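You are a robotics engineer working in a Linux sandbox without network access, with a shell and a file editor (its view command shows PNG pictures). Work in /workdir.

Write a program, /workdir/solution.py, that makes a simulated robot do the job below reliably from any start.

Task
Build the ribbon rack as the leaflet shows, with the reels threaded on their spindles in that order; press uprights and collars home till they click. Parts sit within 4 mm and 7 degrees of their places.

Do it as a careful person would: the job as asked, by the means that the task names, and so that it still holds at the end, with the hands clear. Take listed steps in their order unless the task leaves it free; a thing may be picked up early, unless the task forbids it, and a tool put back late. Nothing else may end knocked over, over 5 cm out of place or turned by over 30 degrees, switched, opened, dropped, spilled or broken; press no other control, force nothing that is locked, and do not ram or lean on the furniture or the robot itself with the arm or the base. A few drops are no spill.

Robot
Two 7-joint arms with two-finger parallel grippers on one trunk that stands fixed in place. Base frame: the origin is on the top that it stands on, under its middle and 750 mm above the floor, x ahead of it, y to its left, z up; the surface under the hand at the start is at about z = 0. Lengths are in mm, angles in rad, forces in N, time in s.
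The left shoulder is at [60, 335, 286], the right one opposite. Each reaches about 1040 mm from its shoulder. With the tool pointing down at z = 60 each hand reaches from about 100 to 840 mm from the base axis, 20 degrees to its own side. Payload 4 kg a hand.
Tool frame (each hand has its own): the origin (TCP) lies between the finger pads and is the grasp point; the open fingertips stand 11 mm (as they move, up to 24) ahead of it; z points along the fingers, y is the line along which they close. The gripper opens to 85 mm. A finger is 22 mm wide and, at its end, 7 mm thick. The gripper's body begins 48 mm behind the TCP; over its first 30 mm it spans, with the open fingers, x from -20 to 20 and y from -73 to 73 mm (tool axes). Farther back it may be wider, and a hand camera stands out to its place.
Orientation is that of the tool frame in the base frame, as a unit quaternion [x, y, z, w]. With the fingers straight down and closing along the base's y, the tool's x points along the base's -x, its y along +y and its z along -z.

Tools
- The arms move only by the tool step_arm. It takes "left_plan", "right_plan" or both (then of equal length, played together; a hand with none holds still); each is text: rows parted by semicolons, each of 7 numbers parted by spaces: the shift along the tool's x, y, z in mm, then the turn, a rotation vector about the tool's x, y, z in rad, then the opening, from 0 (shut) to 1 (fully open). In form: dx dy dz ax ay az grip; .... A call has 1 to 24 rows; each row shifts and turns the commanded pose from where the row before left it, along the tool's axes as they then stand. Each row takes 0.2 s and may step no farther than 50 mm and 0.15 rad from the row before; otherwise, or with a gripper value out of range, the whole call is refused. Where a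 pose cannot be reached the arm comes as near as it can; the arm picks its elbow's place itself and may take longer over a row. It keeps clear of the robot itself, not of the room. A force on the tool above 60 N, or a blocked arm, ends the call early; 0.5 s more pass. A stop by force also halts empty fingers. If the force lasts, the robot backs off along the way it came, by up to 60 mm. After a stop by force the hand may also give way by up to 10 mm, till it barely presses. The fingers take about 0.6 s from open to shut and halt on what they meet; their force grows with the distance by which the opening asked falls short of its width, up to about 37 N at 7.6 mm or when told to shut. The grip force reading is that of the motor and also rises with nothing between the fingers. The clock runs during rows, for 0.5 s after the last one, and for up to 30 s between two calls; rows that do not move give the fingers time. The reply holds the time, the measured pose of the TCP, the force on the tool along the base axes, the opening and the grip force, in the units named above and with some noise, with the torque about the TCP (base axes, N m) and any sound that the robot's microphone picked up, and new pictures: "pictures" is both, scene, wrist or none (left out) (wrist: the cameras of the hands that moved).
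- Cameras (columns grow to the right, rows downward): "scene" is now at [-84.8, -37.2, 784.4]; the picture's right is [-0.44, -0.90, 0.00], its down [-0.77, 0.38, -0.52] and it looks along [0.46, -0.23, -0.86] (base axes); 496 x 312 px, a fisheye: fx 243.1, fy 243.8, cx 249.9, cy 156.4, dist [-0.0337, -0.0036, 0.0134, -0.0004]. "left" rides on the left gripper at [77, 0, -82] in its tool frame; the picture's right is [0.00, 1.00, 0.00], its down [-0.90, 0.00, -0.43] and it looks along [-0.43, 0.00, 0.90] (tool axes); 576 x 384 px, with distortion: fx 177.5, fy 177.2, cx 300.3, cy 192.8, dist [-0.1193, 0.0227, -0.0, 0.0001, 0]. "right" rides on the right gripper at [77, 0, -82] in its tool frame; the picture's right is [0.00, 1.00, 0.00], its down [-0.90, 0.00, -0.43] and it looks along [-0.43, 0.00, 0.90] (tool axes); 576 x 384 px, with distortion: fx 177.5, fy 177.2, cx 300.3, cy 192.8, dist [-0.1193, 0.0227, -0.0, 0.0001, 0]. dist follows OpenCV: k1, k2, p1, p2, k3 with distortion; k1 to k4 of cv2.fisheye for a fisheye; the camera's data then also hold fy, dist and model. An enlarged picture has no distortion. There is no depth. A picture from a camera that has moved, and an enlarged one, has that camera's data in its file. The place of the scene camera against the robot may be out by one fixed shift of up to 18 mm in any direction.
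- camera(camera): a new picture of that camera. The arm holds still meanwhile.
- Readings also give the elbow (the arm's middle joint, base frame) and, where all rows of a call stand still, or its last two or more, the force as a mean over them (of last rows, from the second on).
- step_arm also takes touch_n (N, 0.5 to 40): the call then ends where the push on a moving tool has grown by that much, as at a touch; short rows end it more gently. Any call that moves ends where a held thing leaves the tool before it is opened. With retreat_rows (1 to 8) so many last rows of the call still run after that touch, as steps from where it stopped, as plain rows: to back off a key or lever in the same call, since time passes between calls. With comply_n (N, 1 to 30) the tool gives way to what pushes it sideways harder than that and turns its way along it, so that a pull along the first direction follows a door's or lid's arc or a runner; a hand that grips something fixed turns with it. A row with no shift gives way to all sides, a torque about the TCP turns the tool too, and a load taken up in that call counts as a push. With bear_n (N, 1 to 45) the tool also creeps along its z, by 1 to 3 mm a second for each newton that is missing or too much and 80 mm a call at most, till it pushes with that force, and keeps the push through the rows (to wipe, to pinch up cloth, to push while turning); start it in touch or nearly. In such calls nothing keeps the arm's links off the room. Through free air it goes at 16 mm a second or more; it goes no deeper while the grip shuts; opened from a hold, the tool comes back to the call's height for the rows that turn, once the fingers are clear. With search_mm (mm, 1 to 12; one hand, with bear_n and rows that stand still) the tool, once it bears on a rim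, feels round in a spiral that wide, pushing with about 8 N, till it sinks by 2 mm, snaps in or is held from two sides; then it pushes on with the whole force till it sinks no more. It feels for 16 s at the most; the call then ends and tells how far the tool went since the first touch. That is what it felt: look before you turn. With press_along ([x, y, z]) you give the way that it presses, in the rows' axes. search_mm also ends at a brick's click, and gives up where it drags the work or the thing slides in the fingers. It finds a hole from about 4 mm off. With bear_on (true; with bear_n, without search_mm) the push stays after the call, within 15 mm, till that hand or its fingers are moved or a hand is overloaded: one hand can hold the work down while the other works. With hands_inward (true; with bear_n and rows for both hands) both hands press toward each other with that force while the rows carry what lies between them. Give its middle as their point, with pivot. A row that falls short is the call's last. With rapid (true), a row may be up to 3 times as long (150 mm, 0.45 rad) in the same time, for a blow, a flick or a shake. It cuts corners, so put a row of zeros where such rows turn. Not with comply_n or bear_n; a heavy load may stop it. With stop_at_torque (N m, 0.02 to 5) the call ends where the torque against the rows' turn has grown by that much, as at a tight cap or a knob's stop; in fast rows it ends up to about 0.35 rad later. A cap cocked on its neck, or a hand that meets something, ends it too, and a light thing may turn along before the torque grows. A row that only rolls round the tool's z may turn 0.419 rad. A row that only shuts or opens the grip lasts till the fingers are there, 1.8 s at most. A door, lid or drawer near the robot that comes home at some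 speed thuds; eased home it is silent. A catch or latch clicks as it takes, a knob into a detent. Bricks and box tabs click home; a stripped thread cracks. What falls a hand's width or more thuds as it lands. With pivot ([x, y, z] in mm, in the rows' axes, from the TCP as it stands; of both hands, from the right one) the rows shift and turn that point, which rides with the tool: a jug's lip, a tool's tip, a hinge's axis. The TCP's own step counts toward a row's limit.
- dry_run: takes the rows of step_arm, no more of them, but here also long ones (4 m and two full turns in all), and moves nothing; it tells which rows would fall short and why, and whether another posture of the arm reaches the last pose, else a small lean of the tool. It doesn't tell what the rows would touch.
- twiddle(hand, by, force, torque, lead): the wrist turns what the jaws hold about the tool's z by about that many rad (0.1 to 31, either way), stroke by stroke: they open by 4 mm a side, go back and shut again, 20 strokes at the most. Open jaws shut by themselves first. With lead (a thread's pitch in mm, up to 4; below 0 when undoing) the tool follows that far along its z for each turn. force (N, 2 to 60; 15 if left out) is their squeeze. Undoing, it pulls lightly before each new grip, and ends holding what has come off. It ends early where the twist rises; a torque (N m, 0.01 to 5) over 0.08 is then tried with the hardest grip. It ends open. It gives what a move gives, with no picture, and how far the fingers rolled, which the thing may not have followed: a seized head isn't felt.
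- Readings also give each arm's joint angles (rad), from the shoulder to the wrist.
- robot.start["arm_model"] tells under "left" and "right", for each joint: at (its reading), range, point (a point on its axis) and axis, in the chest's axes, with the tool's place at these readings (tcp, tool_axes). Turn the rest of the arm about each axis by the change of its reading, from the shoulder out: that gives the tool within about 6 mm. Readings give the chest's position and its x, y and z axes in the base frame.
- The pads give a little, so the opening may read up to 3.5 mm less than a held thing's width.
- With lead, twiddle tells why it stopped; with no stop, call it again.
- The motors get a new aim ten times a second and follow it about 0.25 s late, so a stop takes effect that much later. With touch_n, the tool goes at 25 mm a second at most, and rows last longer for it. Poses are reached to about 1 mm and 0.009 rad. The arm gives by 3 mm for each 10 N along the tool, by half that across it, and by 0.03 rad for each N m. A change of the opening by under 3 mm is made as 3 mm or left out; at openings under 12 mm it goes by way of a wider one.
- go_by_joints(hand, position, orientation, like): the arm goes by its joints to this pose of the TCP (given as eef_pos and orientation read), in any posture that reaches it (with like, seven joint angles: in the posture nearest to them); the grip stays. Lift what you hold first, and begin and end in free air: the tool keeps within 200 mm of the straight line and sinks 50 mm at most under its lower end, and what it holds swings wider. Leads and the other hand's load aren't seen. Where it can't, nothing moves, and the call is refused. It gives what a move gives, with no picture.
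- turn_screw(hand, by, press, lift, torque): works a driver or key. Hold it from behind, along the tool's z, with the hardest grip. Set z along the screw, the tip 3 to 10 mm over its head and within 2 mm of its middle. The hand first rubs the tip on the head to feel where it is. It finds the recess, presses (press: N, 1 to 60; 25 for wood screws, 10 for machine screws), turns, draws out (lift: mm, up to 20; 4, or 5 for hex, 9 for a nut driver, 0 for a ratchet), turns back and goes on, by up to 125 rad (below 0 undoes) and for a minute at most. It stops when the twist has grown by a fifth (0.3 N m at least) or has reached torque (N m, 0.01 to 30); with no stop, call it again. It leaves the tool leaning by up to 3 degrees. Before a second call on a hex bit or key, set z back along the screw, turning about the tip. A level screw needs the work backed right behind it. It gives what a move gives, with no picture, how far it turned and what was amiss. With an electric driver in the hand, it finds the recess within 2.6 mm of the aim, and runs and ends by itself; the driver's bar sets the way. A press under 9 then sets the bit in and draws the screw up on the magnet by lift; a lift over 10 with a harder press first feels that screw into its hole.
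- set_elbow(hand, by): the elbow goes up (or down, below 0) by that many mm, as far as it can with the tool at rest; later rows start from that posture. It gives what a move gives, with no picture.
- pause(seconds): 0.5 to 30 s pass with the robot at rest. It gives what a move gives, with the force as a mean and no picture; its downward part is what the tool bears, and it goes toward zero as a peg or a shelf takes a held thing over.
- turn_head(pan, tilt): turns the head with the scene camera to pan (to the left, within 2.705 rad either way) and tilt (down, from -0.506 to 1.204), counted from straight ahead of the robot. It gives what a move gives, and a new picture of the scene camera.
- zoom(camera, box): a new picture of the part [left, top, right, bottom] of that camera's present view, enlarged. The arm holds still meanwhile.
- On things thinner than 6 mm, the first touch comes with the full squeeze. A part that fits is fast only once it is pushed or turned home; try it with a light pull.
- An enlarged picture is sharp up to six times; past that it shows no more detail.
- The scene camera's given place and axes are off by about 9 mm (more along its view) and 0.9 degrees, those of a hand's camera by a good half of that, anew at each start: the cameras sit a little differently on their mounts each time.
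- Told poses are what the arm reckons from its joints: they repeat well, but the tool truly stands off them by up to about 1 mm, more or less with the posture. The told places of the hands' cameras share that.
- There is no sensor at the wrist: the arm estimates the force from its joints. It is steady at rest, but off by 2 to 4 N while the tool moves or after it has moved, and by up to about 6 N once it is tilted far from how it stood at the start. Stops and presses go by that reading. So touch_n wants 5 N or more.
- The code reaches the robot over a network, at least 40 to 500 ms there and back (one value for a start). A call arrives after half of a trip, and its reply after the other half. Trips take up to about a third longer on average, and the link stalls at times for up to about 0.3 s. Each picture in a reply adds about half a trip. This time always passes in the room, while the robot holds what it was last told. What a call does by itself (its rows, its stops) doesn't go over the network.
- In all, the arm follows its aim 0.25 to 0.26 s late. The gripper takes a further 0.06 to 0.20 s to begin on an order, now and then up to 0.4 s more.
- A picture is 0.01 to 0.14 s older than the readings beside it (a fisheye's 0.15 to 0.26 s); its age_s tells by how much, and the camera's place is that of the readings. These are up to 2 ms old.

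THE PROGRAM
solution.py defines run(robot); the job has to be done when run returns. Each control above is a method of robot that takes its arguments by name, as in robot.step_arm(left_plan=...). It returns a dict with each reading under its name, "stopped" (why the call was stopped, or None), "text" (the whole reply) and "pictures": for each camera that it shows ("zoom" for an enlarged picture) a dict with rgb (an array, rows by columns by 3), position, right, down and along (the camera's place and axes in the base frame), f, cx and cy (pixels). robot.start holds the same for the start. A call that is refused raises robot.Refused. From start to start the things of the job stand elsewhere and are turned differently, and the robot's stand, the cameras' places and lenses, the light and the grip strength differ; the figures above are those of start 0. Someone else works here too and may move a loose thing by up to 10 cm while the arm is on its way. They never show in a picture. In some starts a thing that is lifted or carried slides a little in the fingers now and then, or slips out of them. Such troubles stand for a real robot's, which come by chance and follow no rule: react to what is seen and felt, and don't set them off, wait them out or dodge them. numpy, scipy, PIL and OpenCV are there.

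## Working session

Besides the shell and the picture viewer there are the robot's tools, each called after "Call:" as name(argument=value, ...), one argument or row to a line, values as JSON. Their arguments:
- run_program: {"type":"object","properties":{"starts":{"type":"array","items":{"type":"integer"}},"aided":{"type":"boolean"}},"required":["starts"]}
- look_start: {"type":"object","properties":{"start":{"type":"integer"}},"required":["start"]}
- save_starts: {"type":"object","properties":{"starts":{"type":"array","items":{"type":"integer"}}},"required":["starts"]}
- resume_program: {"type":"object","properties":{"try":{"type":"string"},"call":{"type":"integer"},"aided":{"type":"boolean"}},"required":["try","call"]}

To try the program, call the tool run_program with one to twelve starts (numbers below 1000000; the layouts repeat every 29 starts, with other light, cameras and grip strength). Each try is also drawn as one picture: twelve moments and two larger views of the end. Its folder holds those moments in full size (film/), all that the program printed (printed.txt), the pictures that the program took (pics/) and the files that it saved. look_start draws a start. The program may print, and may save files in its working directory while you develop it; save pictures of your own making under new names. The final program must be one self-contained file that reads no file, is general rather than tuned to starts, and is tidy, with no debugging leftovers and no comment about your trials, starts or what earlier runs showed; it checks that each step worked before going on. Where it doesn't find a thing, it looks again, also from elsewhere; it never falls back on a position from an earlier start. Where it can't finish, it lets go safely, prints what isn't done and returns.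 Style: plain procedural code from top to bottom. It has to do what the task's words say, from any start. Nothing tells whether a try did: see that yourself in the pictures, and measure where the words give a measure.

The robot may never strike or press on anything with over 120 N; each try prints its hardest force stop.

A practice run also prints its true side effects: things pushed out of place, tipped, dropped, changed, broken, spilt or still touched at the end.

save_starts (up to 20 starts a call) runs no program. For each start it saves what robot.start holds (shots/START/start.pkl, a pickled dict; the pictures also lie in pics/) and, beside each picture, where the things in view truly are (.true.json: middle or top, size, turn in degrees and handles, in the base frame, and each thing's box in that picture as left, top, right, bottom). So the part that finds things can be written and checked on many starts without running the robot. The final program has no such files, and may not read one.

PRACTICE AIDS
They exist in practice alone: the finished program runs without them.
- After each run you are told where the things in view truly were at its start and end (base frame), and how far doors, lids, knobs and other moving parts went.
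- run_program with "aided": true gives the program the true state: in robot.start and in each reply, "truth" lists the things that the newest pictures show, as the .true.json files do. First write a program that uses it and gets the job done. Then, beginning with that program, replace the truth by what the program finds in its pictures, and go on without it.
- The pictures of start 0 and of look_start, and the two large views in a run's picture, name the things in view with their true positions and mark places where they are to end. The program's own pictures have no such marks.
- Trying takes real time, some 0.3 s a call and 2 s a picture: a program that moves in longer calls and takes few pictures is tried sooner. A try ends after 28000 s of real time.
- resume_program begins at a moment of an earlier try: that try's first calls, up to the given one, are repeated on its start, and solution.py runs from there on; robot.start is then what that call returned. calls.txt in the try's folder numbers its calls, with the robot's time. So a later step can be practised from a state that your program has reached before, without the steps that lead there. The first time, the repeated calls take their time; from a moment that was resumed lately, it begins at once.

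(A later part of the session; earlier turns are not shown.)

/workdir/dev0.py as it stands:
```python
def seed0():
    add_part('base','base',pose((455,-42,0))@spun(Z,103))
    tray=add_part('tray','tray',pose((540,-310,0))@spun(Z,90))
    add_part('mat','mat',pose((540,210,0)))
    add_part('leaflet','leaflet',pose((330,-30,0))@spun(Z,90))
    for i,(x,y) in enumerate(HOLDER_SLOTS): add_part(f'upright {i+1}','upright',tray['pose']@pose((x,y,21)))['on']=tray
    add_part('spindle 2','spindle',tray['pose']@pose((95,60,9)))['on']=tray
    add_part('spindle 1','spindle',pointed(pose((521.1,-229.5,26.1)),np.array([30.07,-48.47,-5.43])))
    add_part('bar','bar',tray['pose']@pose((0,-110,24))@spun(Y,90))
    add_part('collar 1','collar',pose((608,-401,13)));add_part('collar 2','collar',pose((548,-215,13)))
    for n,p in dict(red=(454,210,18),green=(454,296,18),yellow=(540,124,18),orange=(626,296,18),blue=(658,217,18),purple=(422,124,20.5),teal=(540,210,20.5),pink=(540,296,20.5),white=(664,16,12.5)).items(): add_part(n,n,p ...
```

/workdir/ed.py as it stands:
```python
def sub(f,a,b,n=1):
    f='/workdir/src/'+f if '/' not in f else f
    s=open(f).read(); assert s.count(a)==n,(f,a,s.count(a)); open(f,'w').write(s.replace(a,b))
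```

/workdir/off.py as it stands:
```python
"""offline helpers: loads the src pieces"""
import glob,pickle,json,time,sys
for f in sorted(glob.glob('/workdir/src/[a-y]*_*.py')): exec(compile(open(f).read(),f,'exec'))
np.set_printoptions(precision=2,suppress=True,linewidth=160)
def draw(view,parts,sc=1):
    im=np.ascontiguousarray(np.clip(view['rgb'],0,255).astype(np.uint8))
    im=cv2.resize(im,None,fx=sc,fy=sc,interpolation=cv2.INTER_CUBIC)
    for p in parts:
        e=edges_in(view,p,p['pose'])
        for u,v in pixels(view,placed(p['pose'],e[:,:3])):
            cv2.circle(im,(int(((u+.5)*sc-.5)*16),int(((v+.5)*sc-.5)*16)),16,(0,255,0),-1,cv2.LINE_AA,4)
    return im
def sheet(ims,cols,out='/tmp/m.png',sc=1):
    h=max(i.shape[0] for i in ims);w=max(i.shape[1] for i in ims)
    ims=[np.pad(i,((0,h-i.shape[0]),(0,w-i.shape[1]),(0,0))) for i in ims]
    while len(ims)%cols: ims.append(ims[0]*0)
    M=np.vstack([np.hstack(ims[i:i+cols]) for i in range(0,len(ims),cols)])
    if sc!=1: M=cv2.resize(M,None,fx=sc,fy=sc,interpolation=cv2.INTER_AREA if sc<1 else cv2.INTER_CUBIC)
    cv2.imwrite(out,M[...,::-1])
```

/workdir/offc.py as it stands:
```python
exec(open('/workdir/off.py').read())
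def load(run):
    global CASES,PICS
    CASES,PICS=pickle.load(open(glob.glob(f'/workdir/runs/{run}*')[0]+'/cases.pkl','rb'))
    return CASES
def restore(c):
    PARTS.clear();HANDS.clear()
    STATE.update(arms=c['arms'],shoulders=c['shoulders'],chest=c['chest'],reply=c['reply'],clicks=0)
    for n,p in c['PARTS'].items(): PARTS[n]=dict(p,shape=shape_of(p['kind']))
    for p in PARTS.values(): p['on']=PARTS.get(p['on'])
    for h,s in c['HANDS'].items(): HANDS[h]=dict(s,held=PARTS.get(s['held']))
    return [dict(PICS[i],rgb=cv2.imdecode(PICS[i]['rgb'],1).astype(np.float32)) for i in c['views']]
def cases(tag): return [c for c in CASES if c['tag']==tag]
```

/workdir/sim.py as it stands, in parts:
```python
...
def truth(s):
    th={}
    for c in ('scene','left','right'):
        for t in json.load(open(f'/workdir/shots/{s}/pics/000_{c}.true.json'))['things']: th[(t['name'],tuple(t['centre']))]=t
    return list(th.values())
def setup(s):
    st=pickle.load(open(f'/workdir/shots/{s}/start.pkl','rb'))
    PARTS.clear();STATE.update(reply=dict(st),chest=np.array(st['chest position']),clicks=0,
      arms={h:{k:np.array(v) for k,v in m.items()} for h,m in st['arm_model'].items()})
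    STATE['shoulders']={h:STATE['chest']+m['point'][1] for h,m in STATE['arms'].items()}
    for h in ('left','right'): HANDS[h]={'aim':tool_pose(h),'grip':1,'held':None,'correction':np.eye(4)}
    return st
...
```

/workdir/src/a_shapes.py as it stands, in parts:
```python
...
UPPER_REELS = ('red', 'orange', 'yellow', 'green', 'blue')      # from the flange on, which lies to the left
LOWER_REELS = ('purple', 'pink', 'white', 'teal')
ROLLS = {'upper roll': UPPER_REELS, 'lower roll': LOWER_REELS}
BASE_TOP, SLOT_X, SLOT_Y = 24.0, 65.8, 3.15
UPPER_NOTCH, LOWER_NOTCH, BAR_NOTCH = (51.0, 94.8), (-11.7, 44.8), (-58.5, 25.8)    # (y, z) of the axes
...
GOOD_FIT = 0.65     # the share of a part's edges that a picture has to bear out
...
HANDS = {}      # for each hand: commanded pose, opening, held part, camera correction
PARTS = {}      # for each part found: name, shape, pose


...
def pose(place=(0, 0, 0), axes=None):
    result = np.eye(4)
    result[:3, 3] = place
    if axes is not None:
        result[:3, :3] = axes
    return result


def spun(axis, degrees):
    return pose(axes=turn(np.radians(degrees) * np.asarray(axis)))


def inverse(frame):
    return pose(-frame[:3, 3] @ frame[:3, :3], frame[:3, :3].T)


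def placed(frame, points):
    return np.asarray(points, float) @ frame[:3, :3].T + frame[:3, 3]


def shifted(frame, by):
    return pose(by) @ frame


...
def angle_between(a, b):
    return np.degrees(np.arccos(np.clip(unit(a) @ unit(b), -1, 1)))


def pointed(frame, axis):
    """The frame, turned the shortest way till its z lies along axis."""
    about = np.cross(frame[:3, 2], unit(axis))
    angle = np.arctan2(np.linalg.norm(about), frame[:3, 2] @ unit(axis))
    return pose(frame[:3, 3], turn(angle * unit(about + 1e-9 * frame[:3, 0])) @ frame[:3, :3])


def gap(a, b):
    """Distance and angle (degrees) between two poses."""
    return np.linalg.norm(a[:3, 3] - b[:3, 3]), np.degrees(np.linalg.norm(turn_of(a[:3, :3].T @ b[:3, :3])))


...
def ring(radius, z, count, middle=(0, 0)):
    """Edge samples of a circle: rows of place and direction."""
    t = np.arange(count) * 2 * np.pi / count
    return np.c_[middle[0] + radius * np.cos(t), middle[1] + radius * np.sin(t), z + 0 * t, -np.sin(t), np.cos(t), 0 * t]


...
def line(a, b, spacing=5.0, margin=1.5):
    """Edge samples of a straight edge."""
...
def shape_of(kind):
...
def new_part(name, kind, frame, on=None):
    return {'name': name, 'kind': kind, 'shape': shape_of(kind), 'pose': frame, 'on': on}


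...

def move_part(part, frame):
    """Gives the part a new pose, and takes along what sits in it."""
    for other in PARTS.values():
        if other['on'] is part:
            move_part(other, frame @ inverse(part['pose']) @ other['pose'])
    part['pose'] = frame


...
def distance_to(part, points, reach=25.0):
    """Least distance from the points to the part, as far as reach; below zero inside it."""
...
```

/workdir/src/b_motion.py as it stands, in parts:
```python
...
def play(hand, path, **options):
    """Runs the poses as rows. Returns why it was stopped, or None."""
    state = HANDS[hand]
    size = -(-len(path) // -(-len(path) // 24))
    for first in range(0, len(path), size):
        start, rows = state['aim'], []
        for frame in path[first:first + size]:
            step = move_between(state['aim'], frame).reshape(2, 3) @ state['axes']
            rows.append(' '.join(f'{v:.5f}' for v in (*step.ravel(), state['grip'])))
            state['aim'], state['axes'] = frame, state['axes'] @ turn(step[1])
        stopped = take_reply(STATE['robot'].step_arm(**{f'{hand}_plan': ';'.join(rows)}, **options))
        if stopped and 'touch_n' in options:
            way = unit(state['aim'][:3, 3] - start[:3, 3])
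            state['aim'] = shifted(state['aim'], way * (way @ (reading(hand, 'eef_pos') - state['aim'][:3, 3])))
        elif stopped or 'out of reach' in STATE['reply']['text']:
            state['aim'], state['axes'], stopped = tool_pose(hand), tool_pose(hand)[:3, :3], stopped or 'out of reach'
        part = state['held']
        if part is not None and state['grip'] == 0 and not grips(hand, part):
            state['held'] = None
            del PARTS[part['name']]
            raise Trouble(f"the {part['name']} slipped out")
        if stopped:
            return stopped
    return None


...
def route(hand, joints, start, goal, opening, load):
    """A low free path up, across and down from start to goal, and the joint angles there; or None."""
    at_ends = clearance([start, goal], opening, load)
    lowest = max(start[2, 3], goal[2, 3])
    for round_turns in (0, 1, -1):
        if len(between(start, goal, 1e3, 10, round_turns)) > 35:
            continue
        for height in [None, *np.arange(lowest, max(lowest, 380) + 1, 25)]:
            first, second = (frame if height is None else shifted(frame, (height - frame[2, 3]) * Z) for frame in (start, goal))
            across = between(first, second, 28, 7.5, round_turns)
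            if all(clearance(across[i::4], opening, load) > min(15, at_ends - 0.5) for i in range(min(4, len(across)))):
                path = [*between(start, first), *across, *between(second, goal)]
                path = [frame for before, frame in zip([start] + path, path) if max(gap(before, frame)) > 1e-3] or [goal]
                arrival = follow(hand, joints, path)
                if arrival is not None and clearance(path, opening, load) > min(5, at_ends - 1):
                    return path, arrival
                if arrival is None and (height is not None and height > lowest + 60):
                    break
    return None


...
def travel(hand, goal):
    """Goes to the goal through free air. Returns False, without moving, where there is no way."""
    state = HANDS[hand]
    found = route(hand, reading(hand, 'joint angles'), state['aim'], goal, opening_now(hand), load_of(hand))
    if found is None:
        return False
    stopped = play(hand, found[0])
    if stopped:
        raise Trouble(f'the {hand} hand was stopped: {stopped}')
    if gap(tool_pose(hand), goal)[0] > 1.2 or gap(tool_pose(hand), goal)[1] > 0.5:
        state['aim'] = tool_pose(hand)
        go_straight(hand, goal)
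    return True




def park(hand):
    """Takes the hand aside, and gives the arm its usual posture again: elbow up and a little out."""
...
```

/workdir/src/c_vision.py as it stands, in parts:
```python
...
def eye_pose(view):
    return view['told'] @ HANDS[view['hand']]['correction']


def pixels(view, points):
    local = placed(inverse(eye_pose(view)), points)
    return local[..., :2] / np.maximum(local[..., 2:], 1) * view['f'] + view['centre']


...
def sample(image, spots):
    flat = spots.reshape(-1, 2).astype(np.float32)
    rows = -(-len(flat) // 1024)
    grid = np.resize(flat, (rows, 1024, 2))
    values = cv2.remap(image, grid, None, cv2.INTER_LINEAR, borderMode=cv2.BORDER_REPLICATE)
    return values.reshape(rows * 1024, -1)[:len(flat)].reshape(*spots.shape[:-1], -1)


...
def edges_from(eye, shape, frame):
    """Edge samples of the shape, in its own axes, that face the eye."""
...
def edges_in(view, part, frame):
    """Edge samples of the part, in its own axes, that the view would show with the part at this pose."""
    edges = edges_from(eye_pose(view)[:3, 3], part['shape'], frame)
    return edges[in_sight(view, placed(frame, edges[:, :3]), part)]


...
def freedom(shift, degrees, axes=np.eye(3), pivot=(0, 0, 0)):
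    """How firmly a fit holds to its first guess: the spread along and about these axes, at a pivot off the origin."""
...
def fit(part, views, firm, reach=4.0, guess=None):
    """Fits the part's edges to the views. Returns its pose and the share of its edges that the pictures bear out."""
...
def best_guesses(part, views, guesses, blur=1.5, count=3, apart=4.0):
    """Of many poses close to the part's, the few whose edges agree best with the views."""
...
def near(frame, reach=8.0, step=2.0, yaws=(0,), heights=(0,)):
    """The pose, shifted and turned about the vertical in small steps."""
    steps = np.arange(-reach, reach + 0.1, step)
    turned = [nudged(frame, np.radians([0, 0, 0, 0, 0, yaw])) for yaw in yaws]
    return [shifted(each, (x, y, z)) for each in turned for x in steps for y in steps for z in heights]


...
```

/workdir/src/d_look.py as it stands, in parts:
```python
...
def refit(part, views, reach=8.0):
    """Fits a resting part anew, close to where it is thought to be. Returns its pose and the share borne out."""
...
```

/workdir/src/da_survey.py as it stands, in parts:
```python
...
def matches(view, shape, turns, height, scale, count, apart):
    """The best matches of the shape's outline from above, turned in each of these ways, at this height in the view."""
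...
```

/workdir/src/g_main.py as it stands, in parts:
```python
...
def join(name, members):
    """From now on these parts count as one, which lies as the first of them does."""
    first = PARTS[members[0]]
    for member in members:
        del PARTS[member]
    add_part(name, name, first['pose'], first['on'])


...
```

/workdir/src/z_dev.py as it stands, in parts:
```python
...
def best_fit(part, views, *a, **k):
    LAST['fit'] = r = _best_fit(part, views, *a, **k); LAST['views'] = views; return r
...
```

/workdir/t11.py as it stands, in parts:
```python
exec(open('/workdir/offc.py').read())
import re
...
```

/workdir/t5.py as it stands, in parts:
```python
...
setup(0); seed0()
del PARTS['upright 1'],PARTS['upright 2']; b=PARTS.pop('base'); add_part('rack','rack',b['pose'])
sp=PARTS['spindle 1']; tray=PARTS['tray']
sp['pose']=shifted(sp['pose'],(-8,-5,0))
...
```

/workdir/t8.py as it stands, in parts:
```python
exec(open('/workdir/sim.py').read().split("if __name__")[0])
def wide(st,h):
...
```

```bash
cd /workdir; cat > src/db_search.py <<'EOF'
def settled(part, ray):
    """The part's pose, slid along the line of sight till it rests on the table or on other parts."""
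    skin = placed(part['pose'], part['shape']['skin'])
    for up in np.arange(-14, 12, 0.5):
        points = skin + up * ray
        if min([points[:, 2].min()] + [distance_to(other, points) for other in PARTS.values()]) > -1.5:
            return part['pose'] if up == -14 else shifted(part['pose'], (up + 1.5) * ray)
    return part['pose']


def colour_of(view, part):
    """Hue, saturation and brightness of the middle of a long part, or of the face of a round one."""
    low, high = part['shape']['low'], part['shape']['high']
    points = line(low * Z, high * Z, 2, 25) if high[2] - low[2] > 50 else ring(0.7 * high[0], high[2], 40)
    if high[2] - low[2] <= 50 and part['pose'][2, 2] < 0.5:
        points = placed(inverse(part['pose']), line(*placed(part['pose'], [-3 * Z, 3 * Z]) + high[0] * Z, 0.5, 0)[:, :3])
    rgb = np.median(sample(view['rgb'], pixels(view, placed(part['pose'], points[:, :3]))), axis=0)
    return cv2.cvtColor(np.float32([[rgb]]) / 255, cv2.COLOR_RGB2HSV)[0, 0]


def colour_gap(colour, kind):
    if kind not in COLOURS:
        return 0.0
    chroma = [saturation * np.exp(1j * np.radians(hue)) for hue, saturation, _ in (colour, COLOURS[kind])]
    return np.hypot(abs(chroma[0] - chroma[1]), 0.4 * (colour[2] - COLOURS[kind][2]))


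def sightings(kind, views, on_side, height, count):
    """What may be loose parts of this kind, with their middles at about this height: share, pose and colour of each."""
    shape = shape_of(kind)
    centred = pose(-(shape['low'] + shape['high']) / 2)
    sides = (90, -90) if kind == 'upright' else (90,)
    turns = [spun(Z, yaw) @ spun(Y, side) for side in sides for yaw in range(0, 360, 3)] if on_side else [pose()]
    top = 0 if on_side else shape['high'][2]
    rough = [(score, shifted(frame @ inverse(centred), height * Z), view) for view in views
             for score, frame in matches(view, shape, [each @ centred for each in turns], height + top, 1.5, count, 20)]
    tried, found, leans = [], [], np.linspace(-0.24, 0.24, 7)
    for _, frame, view in sorted(rough, key=lambda each: -each[0]):
        if len(tried) == count or any(gap(frame, other)[0] < 15 for other in tried):
            continue
        tried.append(frame)
        ray = frame[:3, 3] + top * Z - eye_pose(view)[:3, 3]
        ray /= ray[2]
        if on_side:
            leaned = [pointed(frame, frame[:3, 2] + lean * ray) @ flip @ pose((0, 0, z))
                      for lean in np.linspace(-0.24, 0.24, 13) for flip in (pose(), spun(X, 180)) for z in range(-12, 13, 3)]
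        else:
            leaned = [pointed(shifted(frame, top * Z), (x, y, 1)) @ pose(-top * Z) for x in leans for y in leans]
        guesses = [shifted(each, up * ray) @ centred for each in leaned for up in range(-12, 25, 3)]
        part = new_part(kind, kind, frame @ centred)
        part['pose'], share = best_fit(part, [view], freedom(10, 10), best_guesses(part, [view], guesses, 1.0, 5, 3))
        middle = placed(part['pose'], -centred[:3, 3])
        if all(distance_to(other, [middle]) > -3 or other['shape']['high'][2] < 10 for other in PARTS.values()):
            found.append((share, settled(part, ray), colour_of(view, part)))
    return found


def search(kinds, views, on_side, height):
    """Looks for the lost parts of these kinds, which have about the same shape, and tells them apart by colour."""
    lost = [part for part in LOST.values() if part['kind'] in kinds]
    found = sightings(lost[0]['kind'], views, on_side, height, len(lost) + 5) if lost else []
    if found:
        merit = np.array([[share - colour_gap(colour, part['kind']) for share, _, colour in found] for part in lost])
        for i, j in zip(*linear_sum_assignment(-np.maximum(merit, GOOD_FIT))):
            if merit[i, j] > GOOD_FIT:
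                rise_by = 0 if on_side else lost[0]['shape']['high'][2] - lost[i]['shape']['high'][2]
                find(lost[i], found[j][1] @ pose((0, 0, -rise_by)), None)
EOF
python3 - <<'EOF'
exec(open('/workdir/ed.py').read())
sub('a_shapes.py',"""BASE_TOP, SLOT_X""","""COLOURS = {'red': (358, 0.63, 0.7), 'orange': (26, 0.72, 0.8), 'yellow': (48, 0.63, 0.88), 'green': (106, 0.39, 0.55),
           'blue': (220, 0.5, 0.62), 'purple': (283, 0.4, 0.6), 'pink': (350, 0.31, 0.88), 'white': (40, 0.06, 0.9),
           'teal': (173, 0.48, 0.56), 'collar': (35, 0.1, 0.3), 'spindle': (35, 0.42, 0.78), 'bar': (40, 0.68, 0.56)}
BASE_TOP, SLOT_X""")
sub('a_shapes.py',"""PARTS = {}      # for each part found: name, shape, pose
""","""PARTS = {}      # for each part found: name, shape, pose, and the part that it sits in
LOST = {}       # the parts that have to be looked for
""")
sub('a_shapes.py',"""def move_part(""","""def lose(part):
    LOST[part['name']] = PARTS.pop(part['name'], part)
    part.pop('hand', None)


def find(part, frame, on):
    PARTS[part['name']] = LOST.pop(part['name'])
    part.update(pose=frame, on=on)


def move_part(""")
sub('b_motion.py',"""            del PARTS[part['name']]
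""","""            lose(part)
""")
sub('b_motion.py',"""round_turns)) > 35""","""round_turns)) > 38""")
sub('b_motion.py',"""    return True




def park""","""    return True


def park""")
EOF
cat > t10.py <<'EOF'
exec(open('/workdir/offc.py').read())
exec(open('/workdir/sim.py').read().split('exec(open')[1].split('\n',1)[1].split('def setup')[0])
def mid(kind,f): s=shape_of(kind); return placed(f,(s['low']+s['high'])/2)
def err(T,p):
    name={'spindle':'spindle ','bar':'bar','collar':'collar','upright':'upright'}.get(p['kind'],'narrow' if p['kind'] in UPPER_REELS else 'wide')
    m=mid(p['kind'],p['pose']);c=[t for t in T if name in t['name']+' ' and (name!='spindle ' or 'collar' not in t['name'])]
    t=min(c,key=lambda t:np.linalg.norm(m-t['centre']));d=m-t['centre']
    tilt=angle_between(p['pose'][:3,2],Z)
    return f"{np.round(d).astype(int).tolist()} t{tilt:.0f}/{t['tilt']}" if np.linalg.norm(d)<15 else f"none {m.round()}"
_s=sightings
def sightings(kind,*a):
    r=_s(kind,*a);M[kind]=r;return r
for run in sys.argv[1:]:
    load(run);V=restore(cases('round')[0]);T=truth(int(run.split('start')[1]));print('==',run,len(V),end=' ');LOST.clear();M={}
    for n in ('spindle 1','spindle 2','upright 1','upright 2'):
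        if n in PARTS:
            f,s=max((refit(PARTS[n],[v]) for v in V if len(edges_in(v,PARTS[n],PARTS[n]['pose']))>60),key=lambda r:r[1]);print(round(s,2),end='; ')
            if s<GOOD_FIT: lose(PARTS[n])
            else: PARTS[n]['pose']=f
    if run=='016_start11': lose(new_part('upright 2','upright',pose()))
    for n in (*UPPER_REELS,*LOWER_REELS,'bar','collar 1','collar 2'): lose(new_part(n,n.split()[0],pose()))
    lost=list(LOST)
    for kinds,side,h in ((['upright'],1,20),(UPPER_REELS+LOWER_REELS,0,18),(['spindle'],1,18),(['bar'],1,16),(['collar'],0,12)): search(kinds,V,side,h)
    print('LOST',list(LOST))
    print(' '.join(f"{n[:3]}{err(T,PARTS[n])}" for n in lost if n in PARTS).replace(', ',','))
    print({k:sorted([round(s-colour_gap(c,k),2) for s,f,c in r],reverse=True)[:3] for k,r in M.items() if k!='red'},'reels',min(sorted(s-colour_gap(c,k) for s,f,c in M['red'])[-1] for k in UPPER_REELS+LOWER_REELS).round(2))
    pickle.dump({n:(p['kind'],p['pose'],p['on'] and p['on']['name']) for n,p in PARTS.items()},open(f'/tmp/parts_{run}.pkl','wb'))
EOF
python3 t10.py 017_start18 016_start13 017_start19 016_start11 017_start4 017_start12 > /tmp/a.txt & python3 t10.py 016_start10 016_start6 017_start3 017_start14 017_start16 > /tmp/b.txt; wait; cat /tmp/a.txt /tmp/b.txt | sed 's/np.float64//g'
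```

```text
== 017_start18 6 0.37; 0.38; 0.88; 0.95; LOST []
spi[-3,-1,2] t97/95 spinone [ 505. -214.   15.] red[-2,2,0] t1/0 ora[0,1,0] t1/0 yel[1,1,6] t13/0 gre[0,3,1] t14/13 blu[-1,0,1] t1/0 pur[-1,3,1] t12/9 pin[2,5,1] t2/0 whi[-1,-1,0] t1/0 tea[-1,1,3] t7/0 bar[-3,0,1] t88/3 colnone [ 566. -213.   14.] col[-2,0,1] t3/0
{'spindle': [(0.92), (0.84), (0.39)], 'bar': [(0.85), (0.62), (0.35)], 'collar': [(0.94), (0.88), (0.38)]} reels 0.83
== 016_start13 8 0.51; 0.87; LOST []
spi[-2,1,0] t95/95 red[0,0,0] t11/11 ora[-1,2,1] t1/0 yel[-1,0,2] t3/0 gre[1,-1,9] t2/0 blu[-1,2,0] t0/0 pur[-2,1,1] t10/9 pin[0,1,1] t1/0 whi[1,1,1] t2/0 tea[1,1,4] t10/0 bar[-1,0,1] t89/3 colnone [ 570. -214.   13.] col[-2,1,0] t2/0
{'spindle': [(0.92), (0.4), (0.33)], 'bar': [(0.73), (0.38), (0.3)], 'collar': [(0.91), (0.89), (0.38)]} reels 0.86
== 017_start19 6 0.33; 0.77; 0.88; 0.93; LOST []
spi[0,-1,1] t91/92 red[1,1,0] t11/10 ora[1,0,0] t12/12 yel[1,0,0] t1/0 gre[1,1,0] t0/0 blu[2,0,1] t10/10 pur[1,1,2] t5/0 pin[2,1,0] t1/0 whi[5,0,0] t12/12 tea[2,0,1] t3/0 bar[-5,0,5] t86/0 col[-2,1,2] t8/0 colnone [ 567. -215.   14.]
{'spindle': [(0.89), (0.33), (0.25)], 'bar': [(0.75), (0.66), (0.31)], 'collar': [(0.93), (0.91), (0.29)]} reels 0.81
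== 016_start11 8 0.41; 0.89; 0.94; LOST ['upright 2', 'bar']
spi[-1,1,1] t91/92 red[-1,0,1] t0/0 ora[0,-1,0] t1/0 yel[-1,-1,1] t0/0 gre[0,0,1] t1/0 blu[0,-1,0] t0/0 pur[-1,-1,0] t1/0 pin[0,1,2] t4/0 whi[1,1,1] t3/0 tea[1,0,1] t3/0 col[-2,-1,1] t0/0 colnone [ 553. -102.   15.]
{'upright': [0.46, 0.43, 0.33], 'spindle': [(0.92), (0.5), (0.48)], 'bar': [(0.57), (0.3), (0.24)], 'collar': [(0.92), (0.84), (0.43)]} reels 0.86
== 017_start4 6 0.49; 0.93; 0.92; 0.98; LOST []
spi[0,0,0] t96/95 red[0,-1,1] t2/0 ora[0,0,1] t1/0 yel[0,-1,2] t4/0 gre[0,0,4] t7/0 blu[0,0,1] t0/0 pur[-2,0,1] t12/10 pin[1,0,2] t5/0 whi[1,-1,0] t2/0 tea[-1,-1,1] t1/0 barnone [ 600. -338.   34.] colnone [ 569. -215.   14.] col[2,4,-12] t15/0
{'spindle': [(0.83), (0.46), (0.2)], 'bar': [(0.73), (0.14), (0.02)], 'collar': [(0.91), (0.79), (0.42)]} reels 0.84
== 017_start12 6 0.52; 0.93; 0.91; 0.99; LOST []
spi[-1,-1,2] t98/99 red[0,-1,1] t2/0 ora[0,-1,0] t0/0 yel[0,-1,1] t2/0 gre[0,-1,1] t2/0 blu[-1,-1,0] t13/13 pur[0,-2,2] t4/0 pin[1,0,1] t2/0 whi[1,-1,1] t3/0 tea[1,-1,3] t7/0 bar[-2,0,7] t84/9 col[0,0,1] t2/0 colnone [ 666. -424.   -0.]
{'spindle': [(0.85), (0.17), (0.15)], 'bar': [(0.87), (0.54), (0.4)], 'collar': [(0.93), (0.83), (0.82)]} reels 0.87
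== 016_start10 6 0.91; 0.25; LOST []
spinone [ 496. -228.    5.] red[-1,0,0] t1/0 ora[-1,0,0] t1/0 yel[0,0,1] t3/0 gre[-1,0,2] t5/0 blu[-1,0,0] t0/0 pur[-1,0,0] t2/0 pin[0,1,2] t6/0 whi[1,-1,1] t2/0 tea[0,0,1] t3/0 bar[-2,-1,0] t88/2 colnone [ 569. -214.   14.] col[-3,0,1] t4/0
{'spindle': [(0.85), (0.31), (0.18)], 'bar': [(0.68), (0.49), (0.21)], 'collar': [(0.9), (0.88), (0.55)]} reels 0.78
== 016_start6 6 0.44; 0.9; LOST []
spi[0,-1,2] t97/99 red[0,-1,2] t4/0 ora[0,1,0] t1/0 yel[1,0,1] t2/0 gre[-1,0,4] t7/0 blu[0,1,0] t0/0 pur[1,-2,2] t5/0 pin[1,0,4] t10/0 whi[2,-2,0] t2/0 tea[1,-1,3] t7/0 bar[-5,-1,6] t97/0 colnone [ 569. -316.   14.] col[0,0,1] t3/0
{'spindle': [(0.9), (0.72), (0.52)], 'bar': [(0.68), (0.68), (0.56)], 'collar': [(0.97), (0.96), (0.48)]} reels 0.89
== 017_start3 6 0.95; 0.93; 0.94; 0.96; LOST []
red[-2,0,1] t2/0 ora[-2,1,0] t0/0 yel[-1,1,5] t9/0 gre[-3,1,4] t8/0 blu[-2,1,1] t0/0 pur[-2,-1,1] t2/0 pin[-1,1,3] t6/0 whi[0,-1,1] t17/16 tea[-1,0,2] t5/0 bar[-7,-2,11] t95/3 colnone [ 555. -214.   14.] col[-4,-2,5] t8/19
{'bar': [(0.8), (0.58), (0.44)], 'collar': [(0.82), (0.71), (0.37)]} reels 0.89
== 017_start14 6 0.51; 0.9; 0.91; 0.97; LOST []
spi[-2,1,1] t85/86 red[-1,-1,1] t1/0 ora[-1,1,0] t0/0 yel[0,0,1] t2/0 gre[-1,0,0] t1/0 blu[0,1,0] t0/0 pur[-1,1,1] t4/0 pin[0,1,1] t3/0 whi[2,-1,0] t2/0 tea[1,0,2] t5/0 bar[-2,-1,3] t90/3 colnone [ 534. -219.   14.] col[-1,0,0] t1/0
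{'spindle': [(0.86), (0.34), (0.22)], 'bar': [(0.86), (0.64), (0.51)], 'collar': [(0.95), (0.91), (0.47)]} reels 0.9
== 017_start16 6 0.89; 0.28; 0.91; 0.96; LOST []
spi[2,-2,0] t86/85 red[-1,0,2] t3/0 ora[-1,0,0] t1/0 yel[-1,0,2] t4/0 gre[-1,0,2] t5/0 blu[-1,0,1] t1/0 pur[-2,0,0] t1/0 pin[0,1,0] t1/0 whi[1,-1,2] t4/0 tea[0,0,3] t8/0 barnone [508. 523.  30.] col[-1,-2,4] t12/32 colnone [ 571. -217.   15.]
{'spindle': [(0.87), (0.6), (0.41)], 'bar': [(0.66), (0.63), (0.42)], 'collar': [(0.91), (0.68), (0.46)]} reels 0.85
```

```bash
cd /workdir; cat > t11.py <<'EOF'
exec(open('/workdir/offc.py').read())
exec(open('/workdir/sim.py').read().split('exec(open')[1].split('\n',1)[1].split('def setup')[0])
ims=[]
for run in ('016_start11','017_start16','017_start4','017_start3','017_start12','016_start10'):
    load(run);V=restore(cases('round')[0]);T=truth(int(run.split('start')[1]))
    t=[t for t in T if 'bar' in t['name']][0]
    p=new_part('bar','bar',pose(t['centre'])@spun(Z,t['yaw'])@spun(Y,90))
    v=max(V,key=lambda v:len(edges_in(v,p,p['pose']))*v['f'])
    p['pose'],s=best_fit(p,[v],freedom((5,5,0.1),(5,5,5)),best_guesses(p,[v],near(p['pose'],4,1,(-1,0,1)),1))
    f,s2=fit(p,[v],freedom(10,10),2)
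    print(run,t['centre'],s,s2,f[:3,3],colour_of(v,p))
    im=draw(v,[p],3);c=(pixels(v,np.array(t['centre']))*3).astype(int);im=np.pad(im,((300,300),(400,400),(0,0)))
    ims.append(im[c[1]+300-200:c[1]+300+200,c[0]+400-380:c[0]+400+380])
sheet(ims,2)
EOF
python3 t11.py
```

```text
016_start11 [679.0, -113.0, 24.0] 0.9215686321258545 0.9473684430122375 [ 680.8  -111.47   19.28] [45.13  0.36  0.88]
017_start16 [676.0, -360.0, 12.0] 0.870698869228363 0.8940397500991821 [ 676.58 -361.66    9.23] [38.67  0.73  0.57]
017_start4 [606.0, -334.0, 19.0] 0.844577431678772 0.8391190767288208 [ 604.5  -334.     16.76] [41.37  0.73  0.4 ]
017_start3 [686.0, -295.0, 12.0] 0.8243243098258972 0.8424657583236694 [ 683.76 -295.07   13.71] [43.64  0.65  0.61]
017_start12 [580.0, -407.0, 19.0] 0.8594062924385071 0.8220338821411133 [ 575.58 -403.83   20.1 ] [37.67  0.7   0.54]
016_start10 [644.0, -395.0, 13.0] 0.7639129161834717 0.755550742149353 [ 642.04 -395.86   10.62] [37.39  0.75  0.44]
```

View /tmp/m.png

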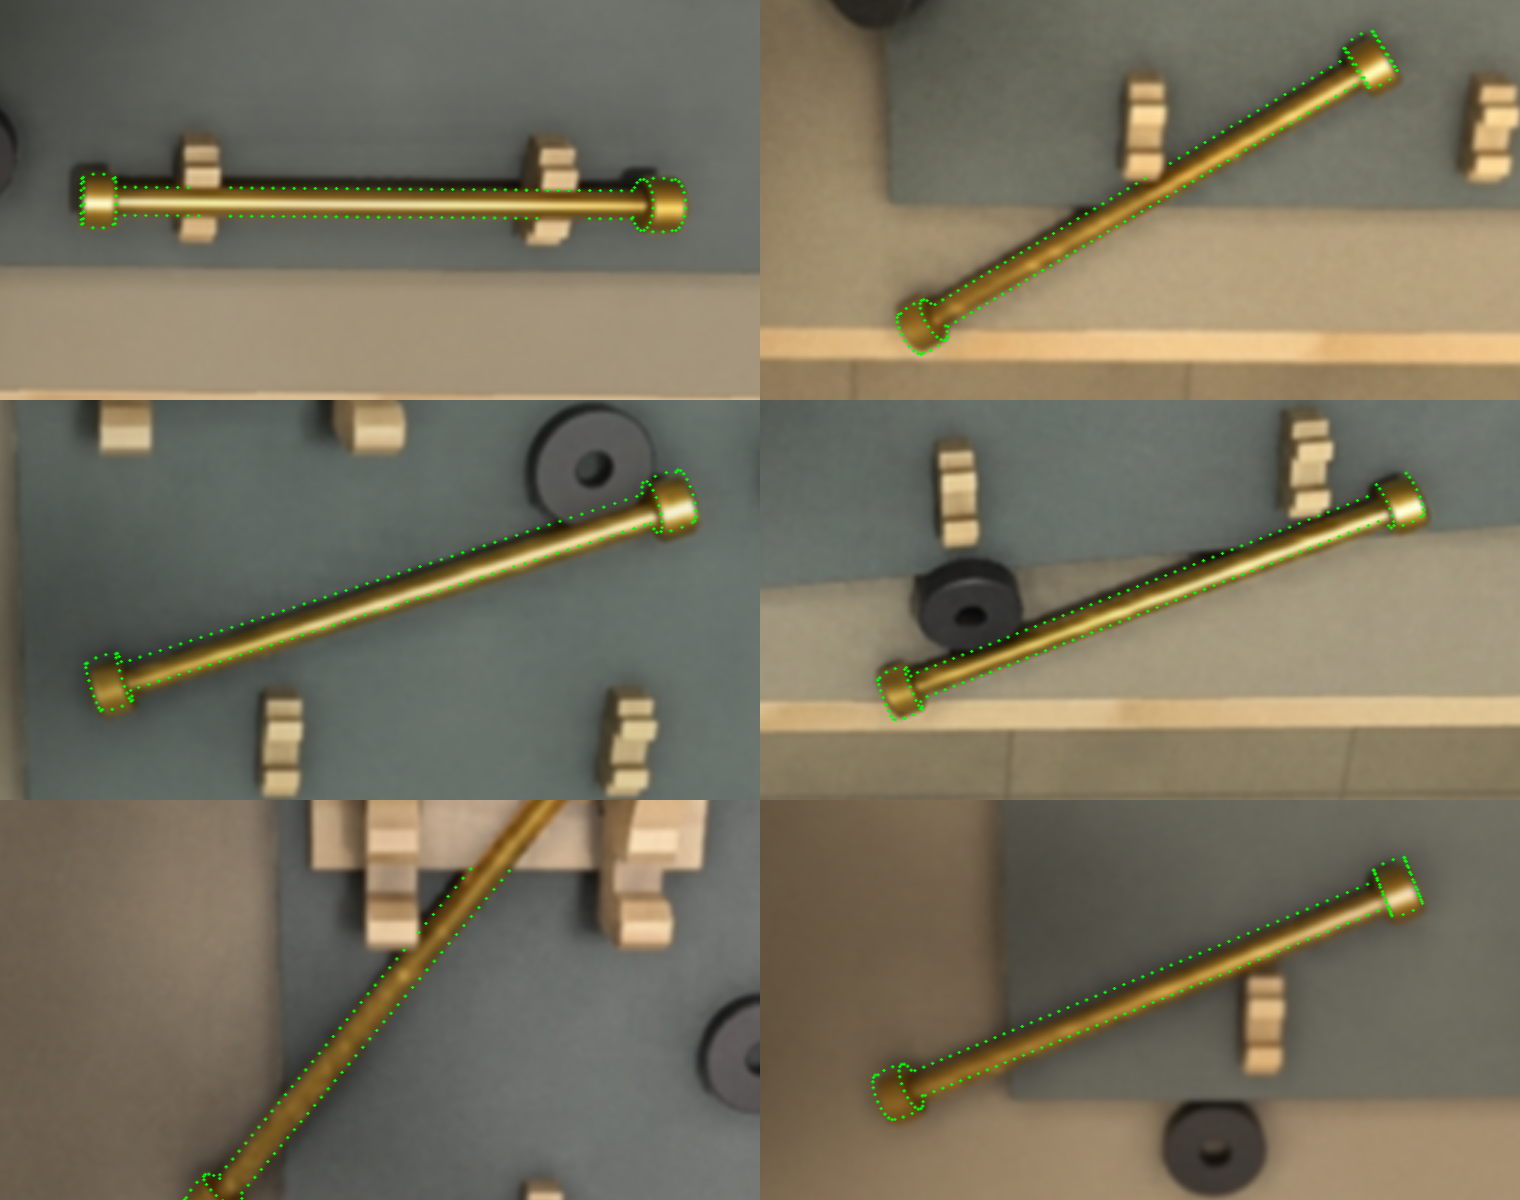

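```bash
cd /workdir; python3 - <<'EOF'
exec(open('/workdir/ed.py').read())
s=open('src/db_search.py').read()
a=s.index('def settled');b=s.index('def colour_gap')
s=s[:a]+'''def settled(part, ray):
    """The part's pose, slid along the line of sight till it rests on the table or on other parts."""
    skin = placed(part['pose'], part['shape']['skin'])

    def free(up):
        moves = [up * ray + (x, y, 0) for x in (0, -4, 4) for y in (0, -4, 4)]
        return skin[:, 2].min() + up > 0 and any(all(distance_to(other, skin + move) > 0 for other in PARTS.values()) for move in moves)

    was_free = free(0)
    for up in np.arange(0, 14, 0.5) * (-1 if was_free else 1):
        if free(up) != was_free:
            return shifted(part['pose'], up * ray)
    return part['pose']


def middle_of(shape):
    return (shape['low'] + shape['high']) / 2


def colour_of(view, part):
    """Hue, saturation and brightness."""
    middle = middle_of(part['shape'])
    points = placed(part['pose'], middle + 0.75 * (part['shape']['skin'] - middle))
    rgb = np.median(sample(view['rgb'], pixels(view, points)), axis=0)
    return cv2.cvtColor(np.float32([[rgb]]) / 255, cv2.COLOR_RGB2HSV)[0, 0]


'''+s[b:]
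s=s.replace("pose(-(shape['low'] + shape['high']) / 2)","pose(-middle_of(shape))")
s=s.replace("""        middle = placed(part['pose'], -centred[:3, 3])
        if all(distance_to(other, [middle]) > -3 or other['shape']['high'][2] < 10 for other in PARTS.values()):
            found.append((share, settled(part, ray), colour_of(view, part)))
""","""        seen = len(edges_in(view, part, part['pose'])) / len(edges_from(eye_pose(view)[:3, 3], shape, part['pose']))
        found.append((share * seen ** 0.2, settled(part, ray), colour_of(view, part)))
""")
s=s.replace("height + top, 1.5, count, 20)]","height + top, scale, count, 20)]").replace("""    top = 0 if on_side else shape['high'][2]
""","""    top, scale = 0 if on_side else shape['high'][2], 2.5 if kind == 'upright' else 1.5
""")
open('src/db_search.py','w').write(s)
s=open('t10.py').read()
s=s.replace("[:3] for k,r in M.items() if k!='red'}","[:3] for k,r in M.items() if k!='red'},[np.round(max(M[k],key=lambda r:r[0]-colour_gap(r[2],k))[2]*(1,100,100)).astype(int).tolist() for k in ('spindle','bar','collar') if k in M]").replace("(['upright'],1,20)","(['upright'],1,25)")
s=s.replace("for n in lost if n in PARTS)","for n in lost if n in PARTS and (n[:3] in ('spi','bar','col','upr') or 'none' in err(T,PARTS[n])))")
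open('t10.py','w').write(s)
EOF
python3 t10.py 017_start18 016_start13 017_start19 016_start11 017_start4 017_start12 > /tmp/a.txt & python3 t10.py 016_start10 016_start6 017_start3 017_start14 017_start16 > /tmp/b.txt; wait; cat /tmp/a.txt /tmp/b.txt | sed 's/np.float64//g; s/[()]//g'
```

```text
== 017_start18 6 0.37; 0.38; 0.88; 0.95; LOST []
spi[-1,0,-2] t92/90 spi[-2,-1,2] t97/95 bar[-3,0,1] t88/3 colnone [ 566. -213.   14.] col[-2,0,1] t3/0
{'spindle': [0.94, 0.89, 0.38], 'bar': [0.86, 0.52, 0.32], 'collar': [0.89, 0.88, 0.31]} [[37, 44, 80], [40, 67, 54], [24, 13, 31]] reels 0.83
== 016_start13 8 0.51; 0.87; LOST []
spi[-2,1,0] t95/95 bar[0,0,-2] t89/3 col[-2,1,0] t2/0 colnone [ 570. -214.   13.]
{'spindle': [0.91, 0.33, 0.28], 'bar': [0.73, 0.36, 0.24], 'collar': [0.89, 0.89, 0.38]} [[36, 48, 69], [39, 73, 42], [40, 12, 40]] reels 0.85
== 017_start19 6 0.33; 0.77; 0.88; 0.93; LOST []
spi[0,-1,1] t91/92 bar[-5,0,5] t86/0 colnone [ 567. -215.   13.] col[-2,1,2] t8/0
{'spindle': [0.87, 0.32, 0.21], 'bar': [0.79, 0.55, 0.29], 'collar': [0.9, 0.86, 0.27]} [[38, 43, 58], [41, 59, 51], [50, 5, 36]] reels 0.81
== 016_start11 8 0.41; 0.89; 0.94; LOST ['bar']
spi[-1,1,1] t91/92 uprnone [ 530. -197.   32.] colnone [ 553. -102.   14.] col[-2,-1,1] t0/0
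{'upright': [0.87, 0.71, 0.39], 'spindle': [0.95, 0.61, 0.53], 'bar': [0.5, 0.49, 0.23], 'collar': [0.83, 0.76, 0.43]} [[34, 42, 71], [45, 57, 39], [233, 1, 29]] reels 0.86
== 017_start4 6 0.49; 0.93; 0.92; 0.98; LOST ['collar 2']
spi[0,0,0] t96/95 barnone [ 600. -338.   34.] colnone [ 569. -215.   14.]
{'spindle': [0.81, 0.43, 0.2], 'bar': [0.67, 0.13, 0.02], 'collar': [0.85, 0.43, 0.36]} [[37, 41, 50], [41, 59, 35], [65, 1, 31]] reels 0.84
== 017_start12 6 0.52; 0.93; 0.91; 0.99; LOST []
spi[-1,-1,2] t98/99 bar[-1,0,3] t84/9 col[0,0,1] t2/0 colnone [ 570. -215.   14.]
{'spindle': [0.86, 0.2, 0.15], 'bar': [0.8, 0.44, 0.37], 'collar': [0.9, 0.81, 0.61]} [[33, 36, 81], [37, 70, 47], [3, 5, 36]] reels 0.87
== 016_start10 6 0.91; 0.25; LOST []
spinone [ 496. -228.    5.] bar[-2,-1,0] t88/2 colnone [ 569. -214.   13.] col[-2,0,1] t4/0
{'spindle': [0.66, 0.3, 0.26], 'bar': [0.67, 0.45, 0.15], 'collar': [0.9, 0.86, 0.38]} [[34, 40, 86], [36, 64, 44], [17, 7, 33]] reels 0.78
== 016_start6 6 0.44; 0.9; LOST []
spi[0,-1,2] t97/99 bar[-5,-2,7] t97/0 colnone [ 569. -316.   14.] col[0,0,1] t3/0
{'spindle': [0.89, 0.7, 0.48], 'bar': [0.76, 0.61, 0.46], 'collar': [0.96, 0.9, 0.45]} [[31, 44, 67], [37, 67, 50], [19, 11, 27]] reels 0.85
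== 017_start3 6 0.95; 0.93; 0.94; 0.96; LOST []
bar[-7,-2,11] t95/3 colnone [ 555. -214.   13.] colnone [ 679. -350.   23.]
{'bar': [0.79, 0.48, 0.42], 'collar': [0.82, 0.7, 0.33]} [[42, 65, 50], [79, 2, 29]] reels 0.87
== 017_start14 6 0.51; 0.9; 0.91; 0.97; LOST []
spi[-2,1,1] t85/86 bar[-2,-1,2] t90/3 colnone [ 534. -220.   14.] col[-1,0,0] t1/0
{'spindle': [0.8, 0.32, 0.22], 'bar': [0.73, 0.56, 0.48], 'collar': [0.95, 0.9, 0.36]} [[32, 49, 53], [38, 73, 48], [29, 14, 29]] reels 0.9
== 017_start16 6 0.89; 0.28; 0.91; 0.96; LOST []
spi[2,-2,0] t86/85 bar[0,-2,0] t88/34 colnone [ 571. -217.   14.] col[-1,-2,4] t12/32
{'spindle': [0.84, 0.59, 0.39], 'bar': [0.67, 0.57, 0.38], 'collar': [0.9, 0.65, 0.37]} [[35, 44, 74], [38, 68, 53], [32, 14, 35]] reels 0.85
```

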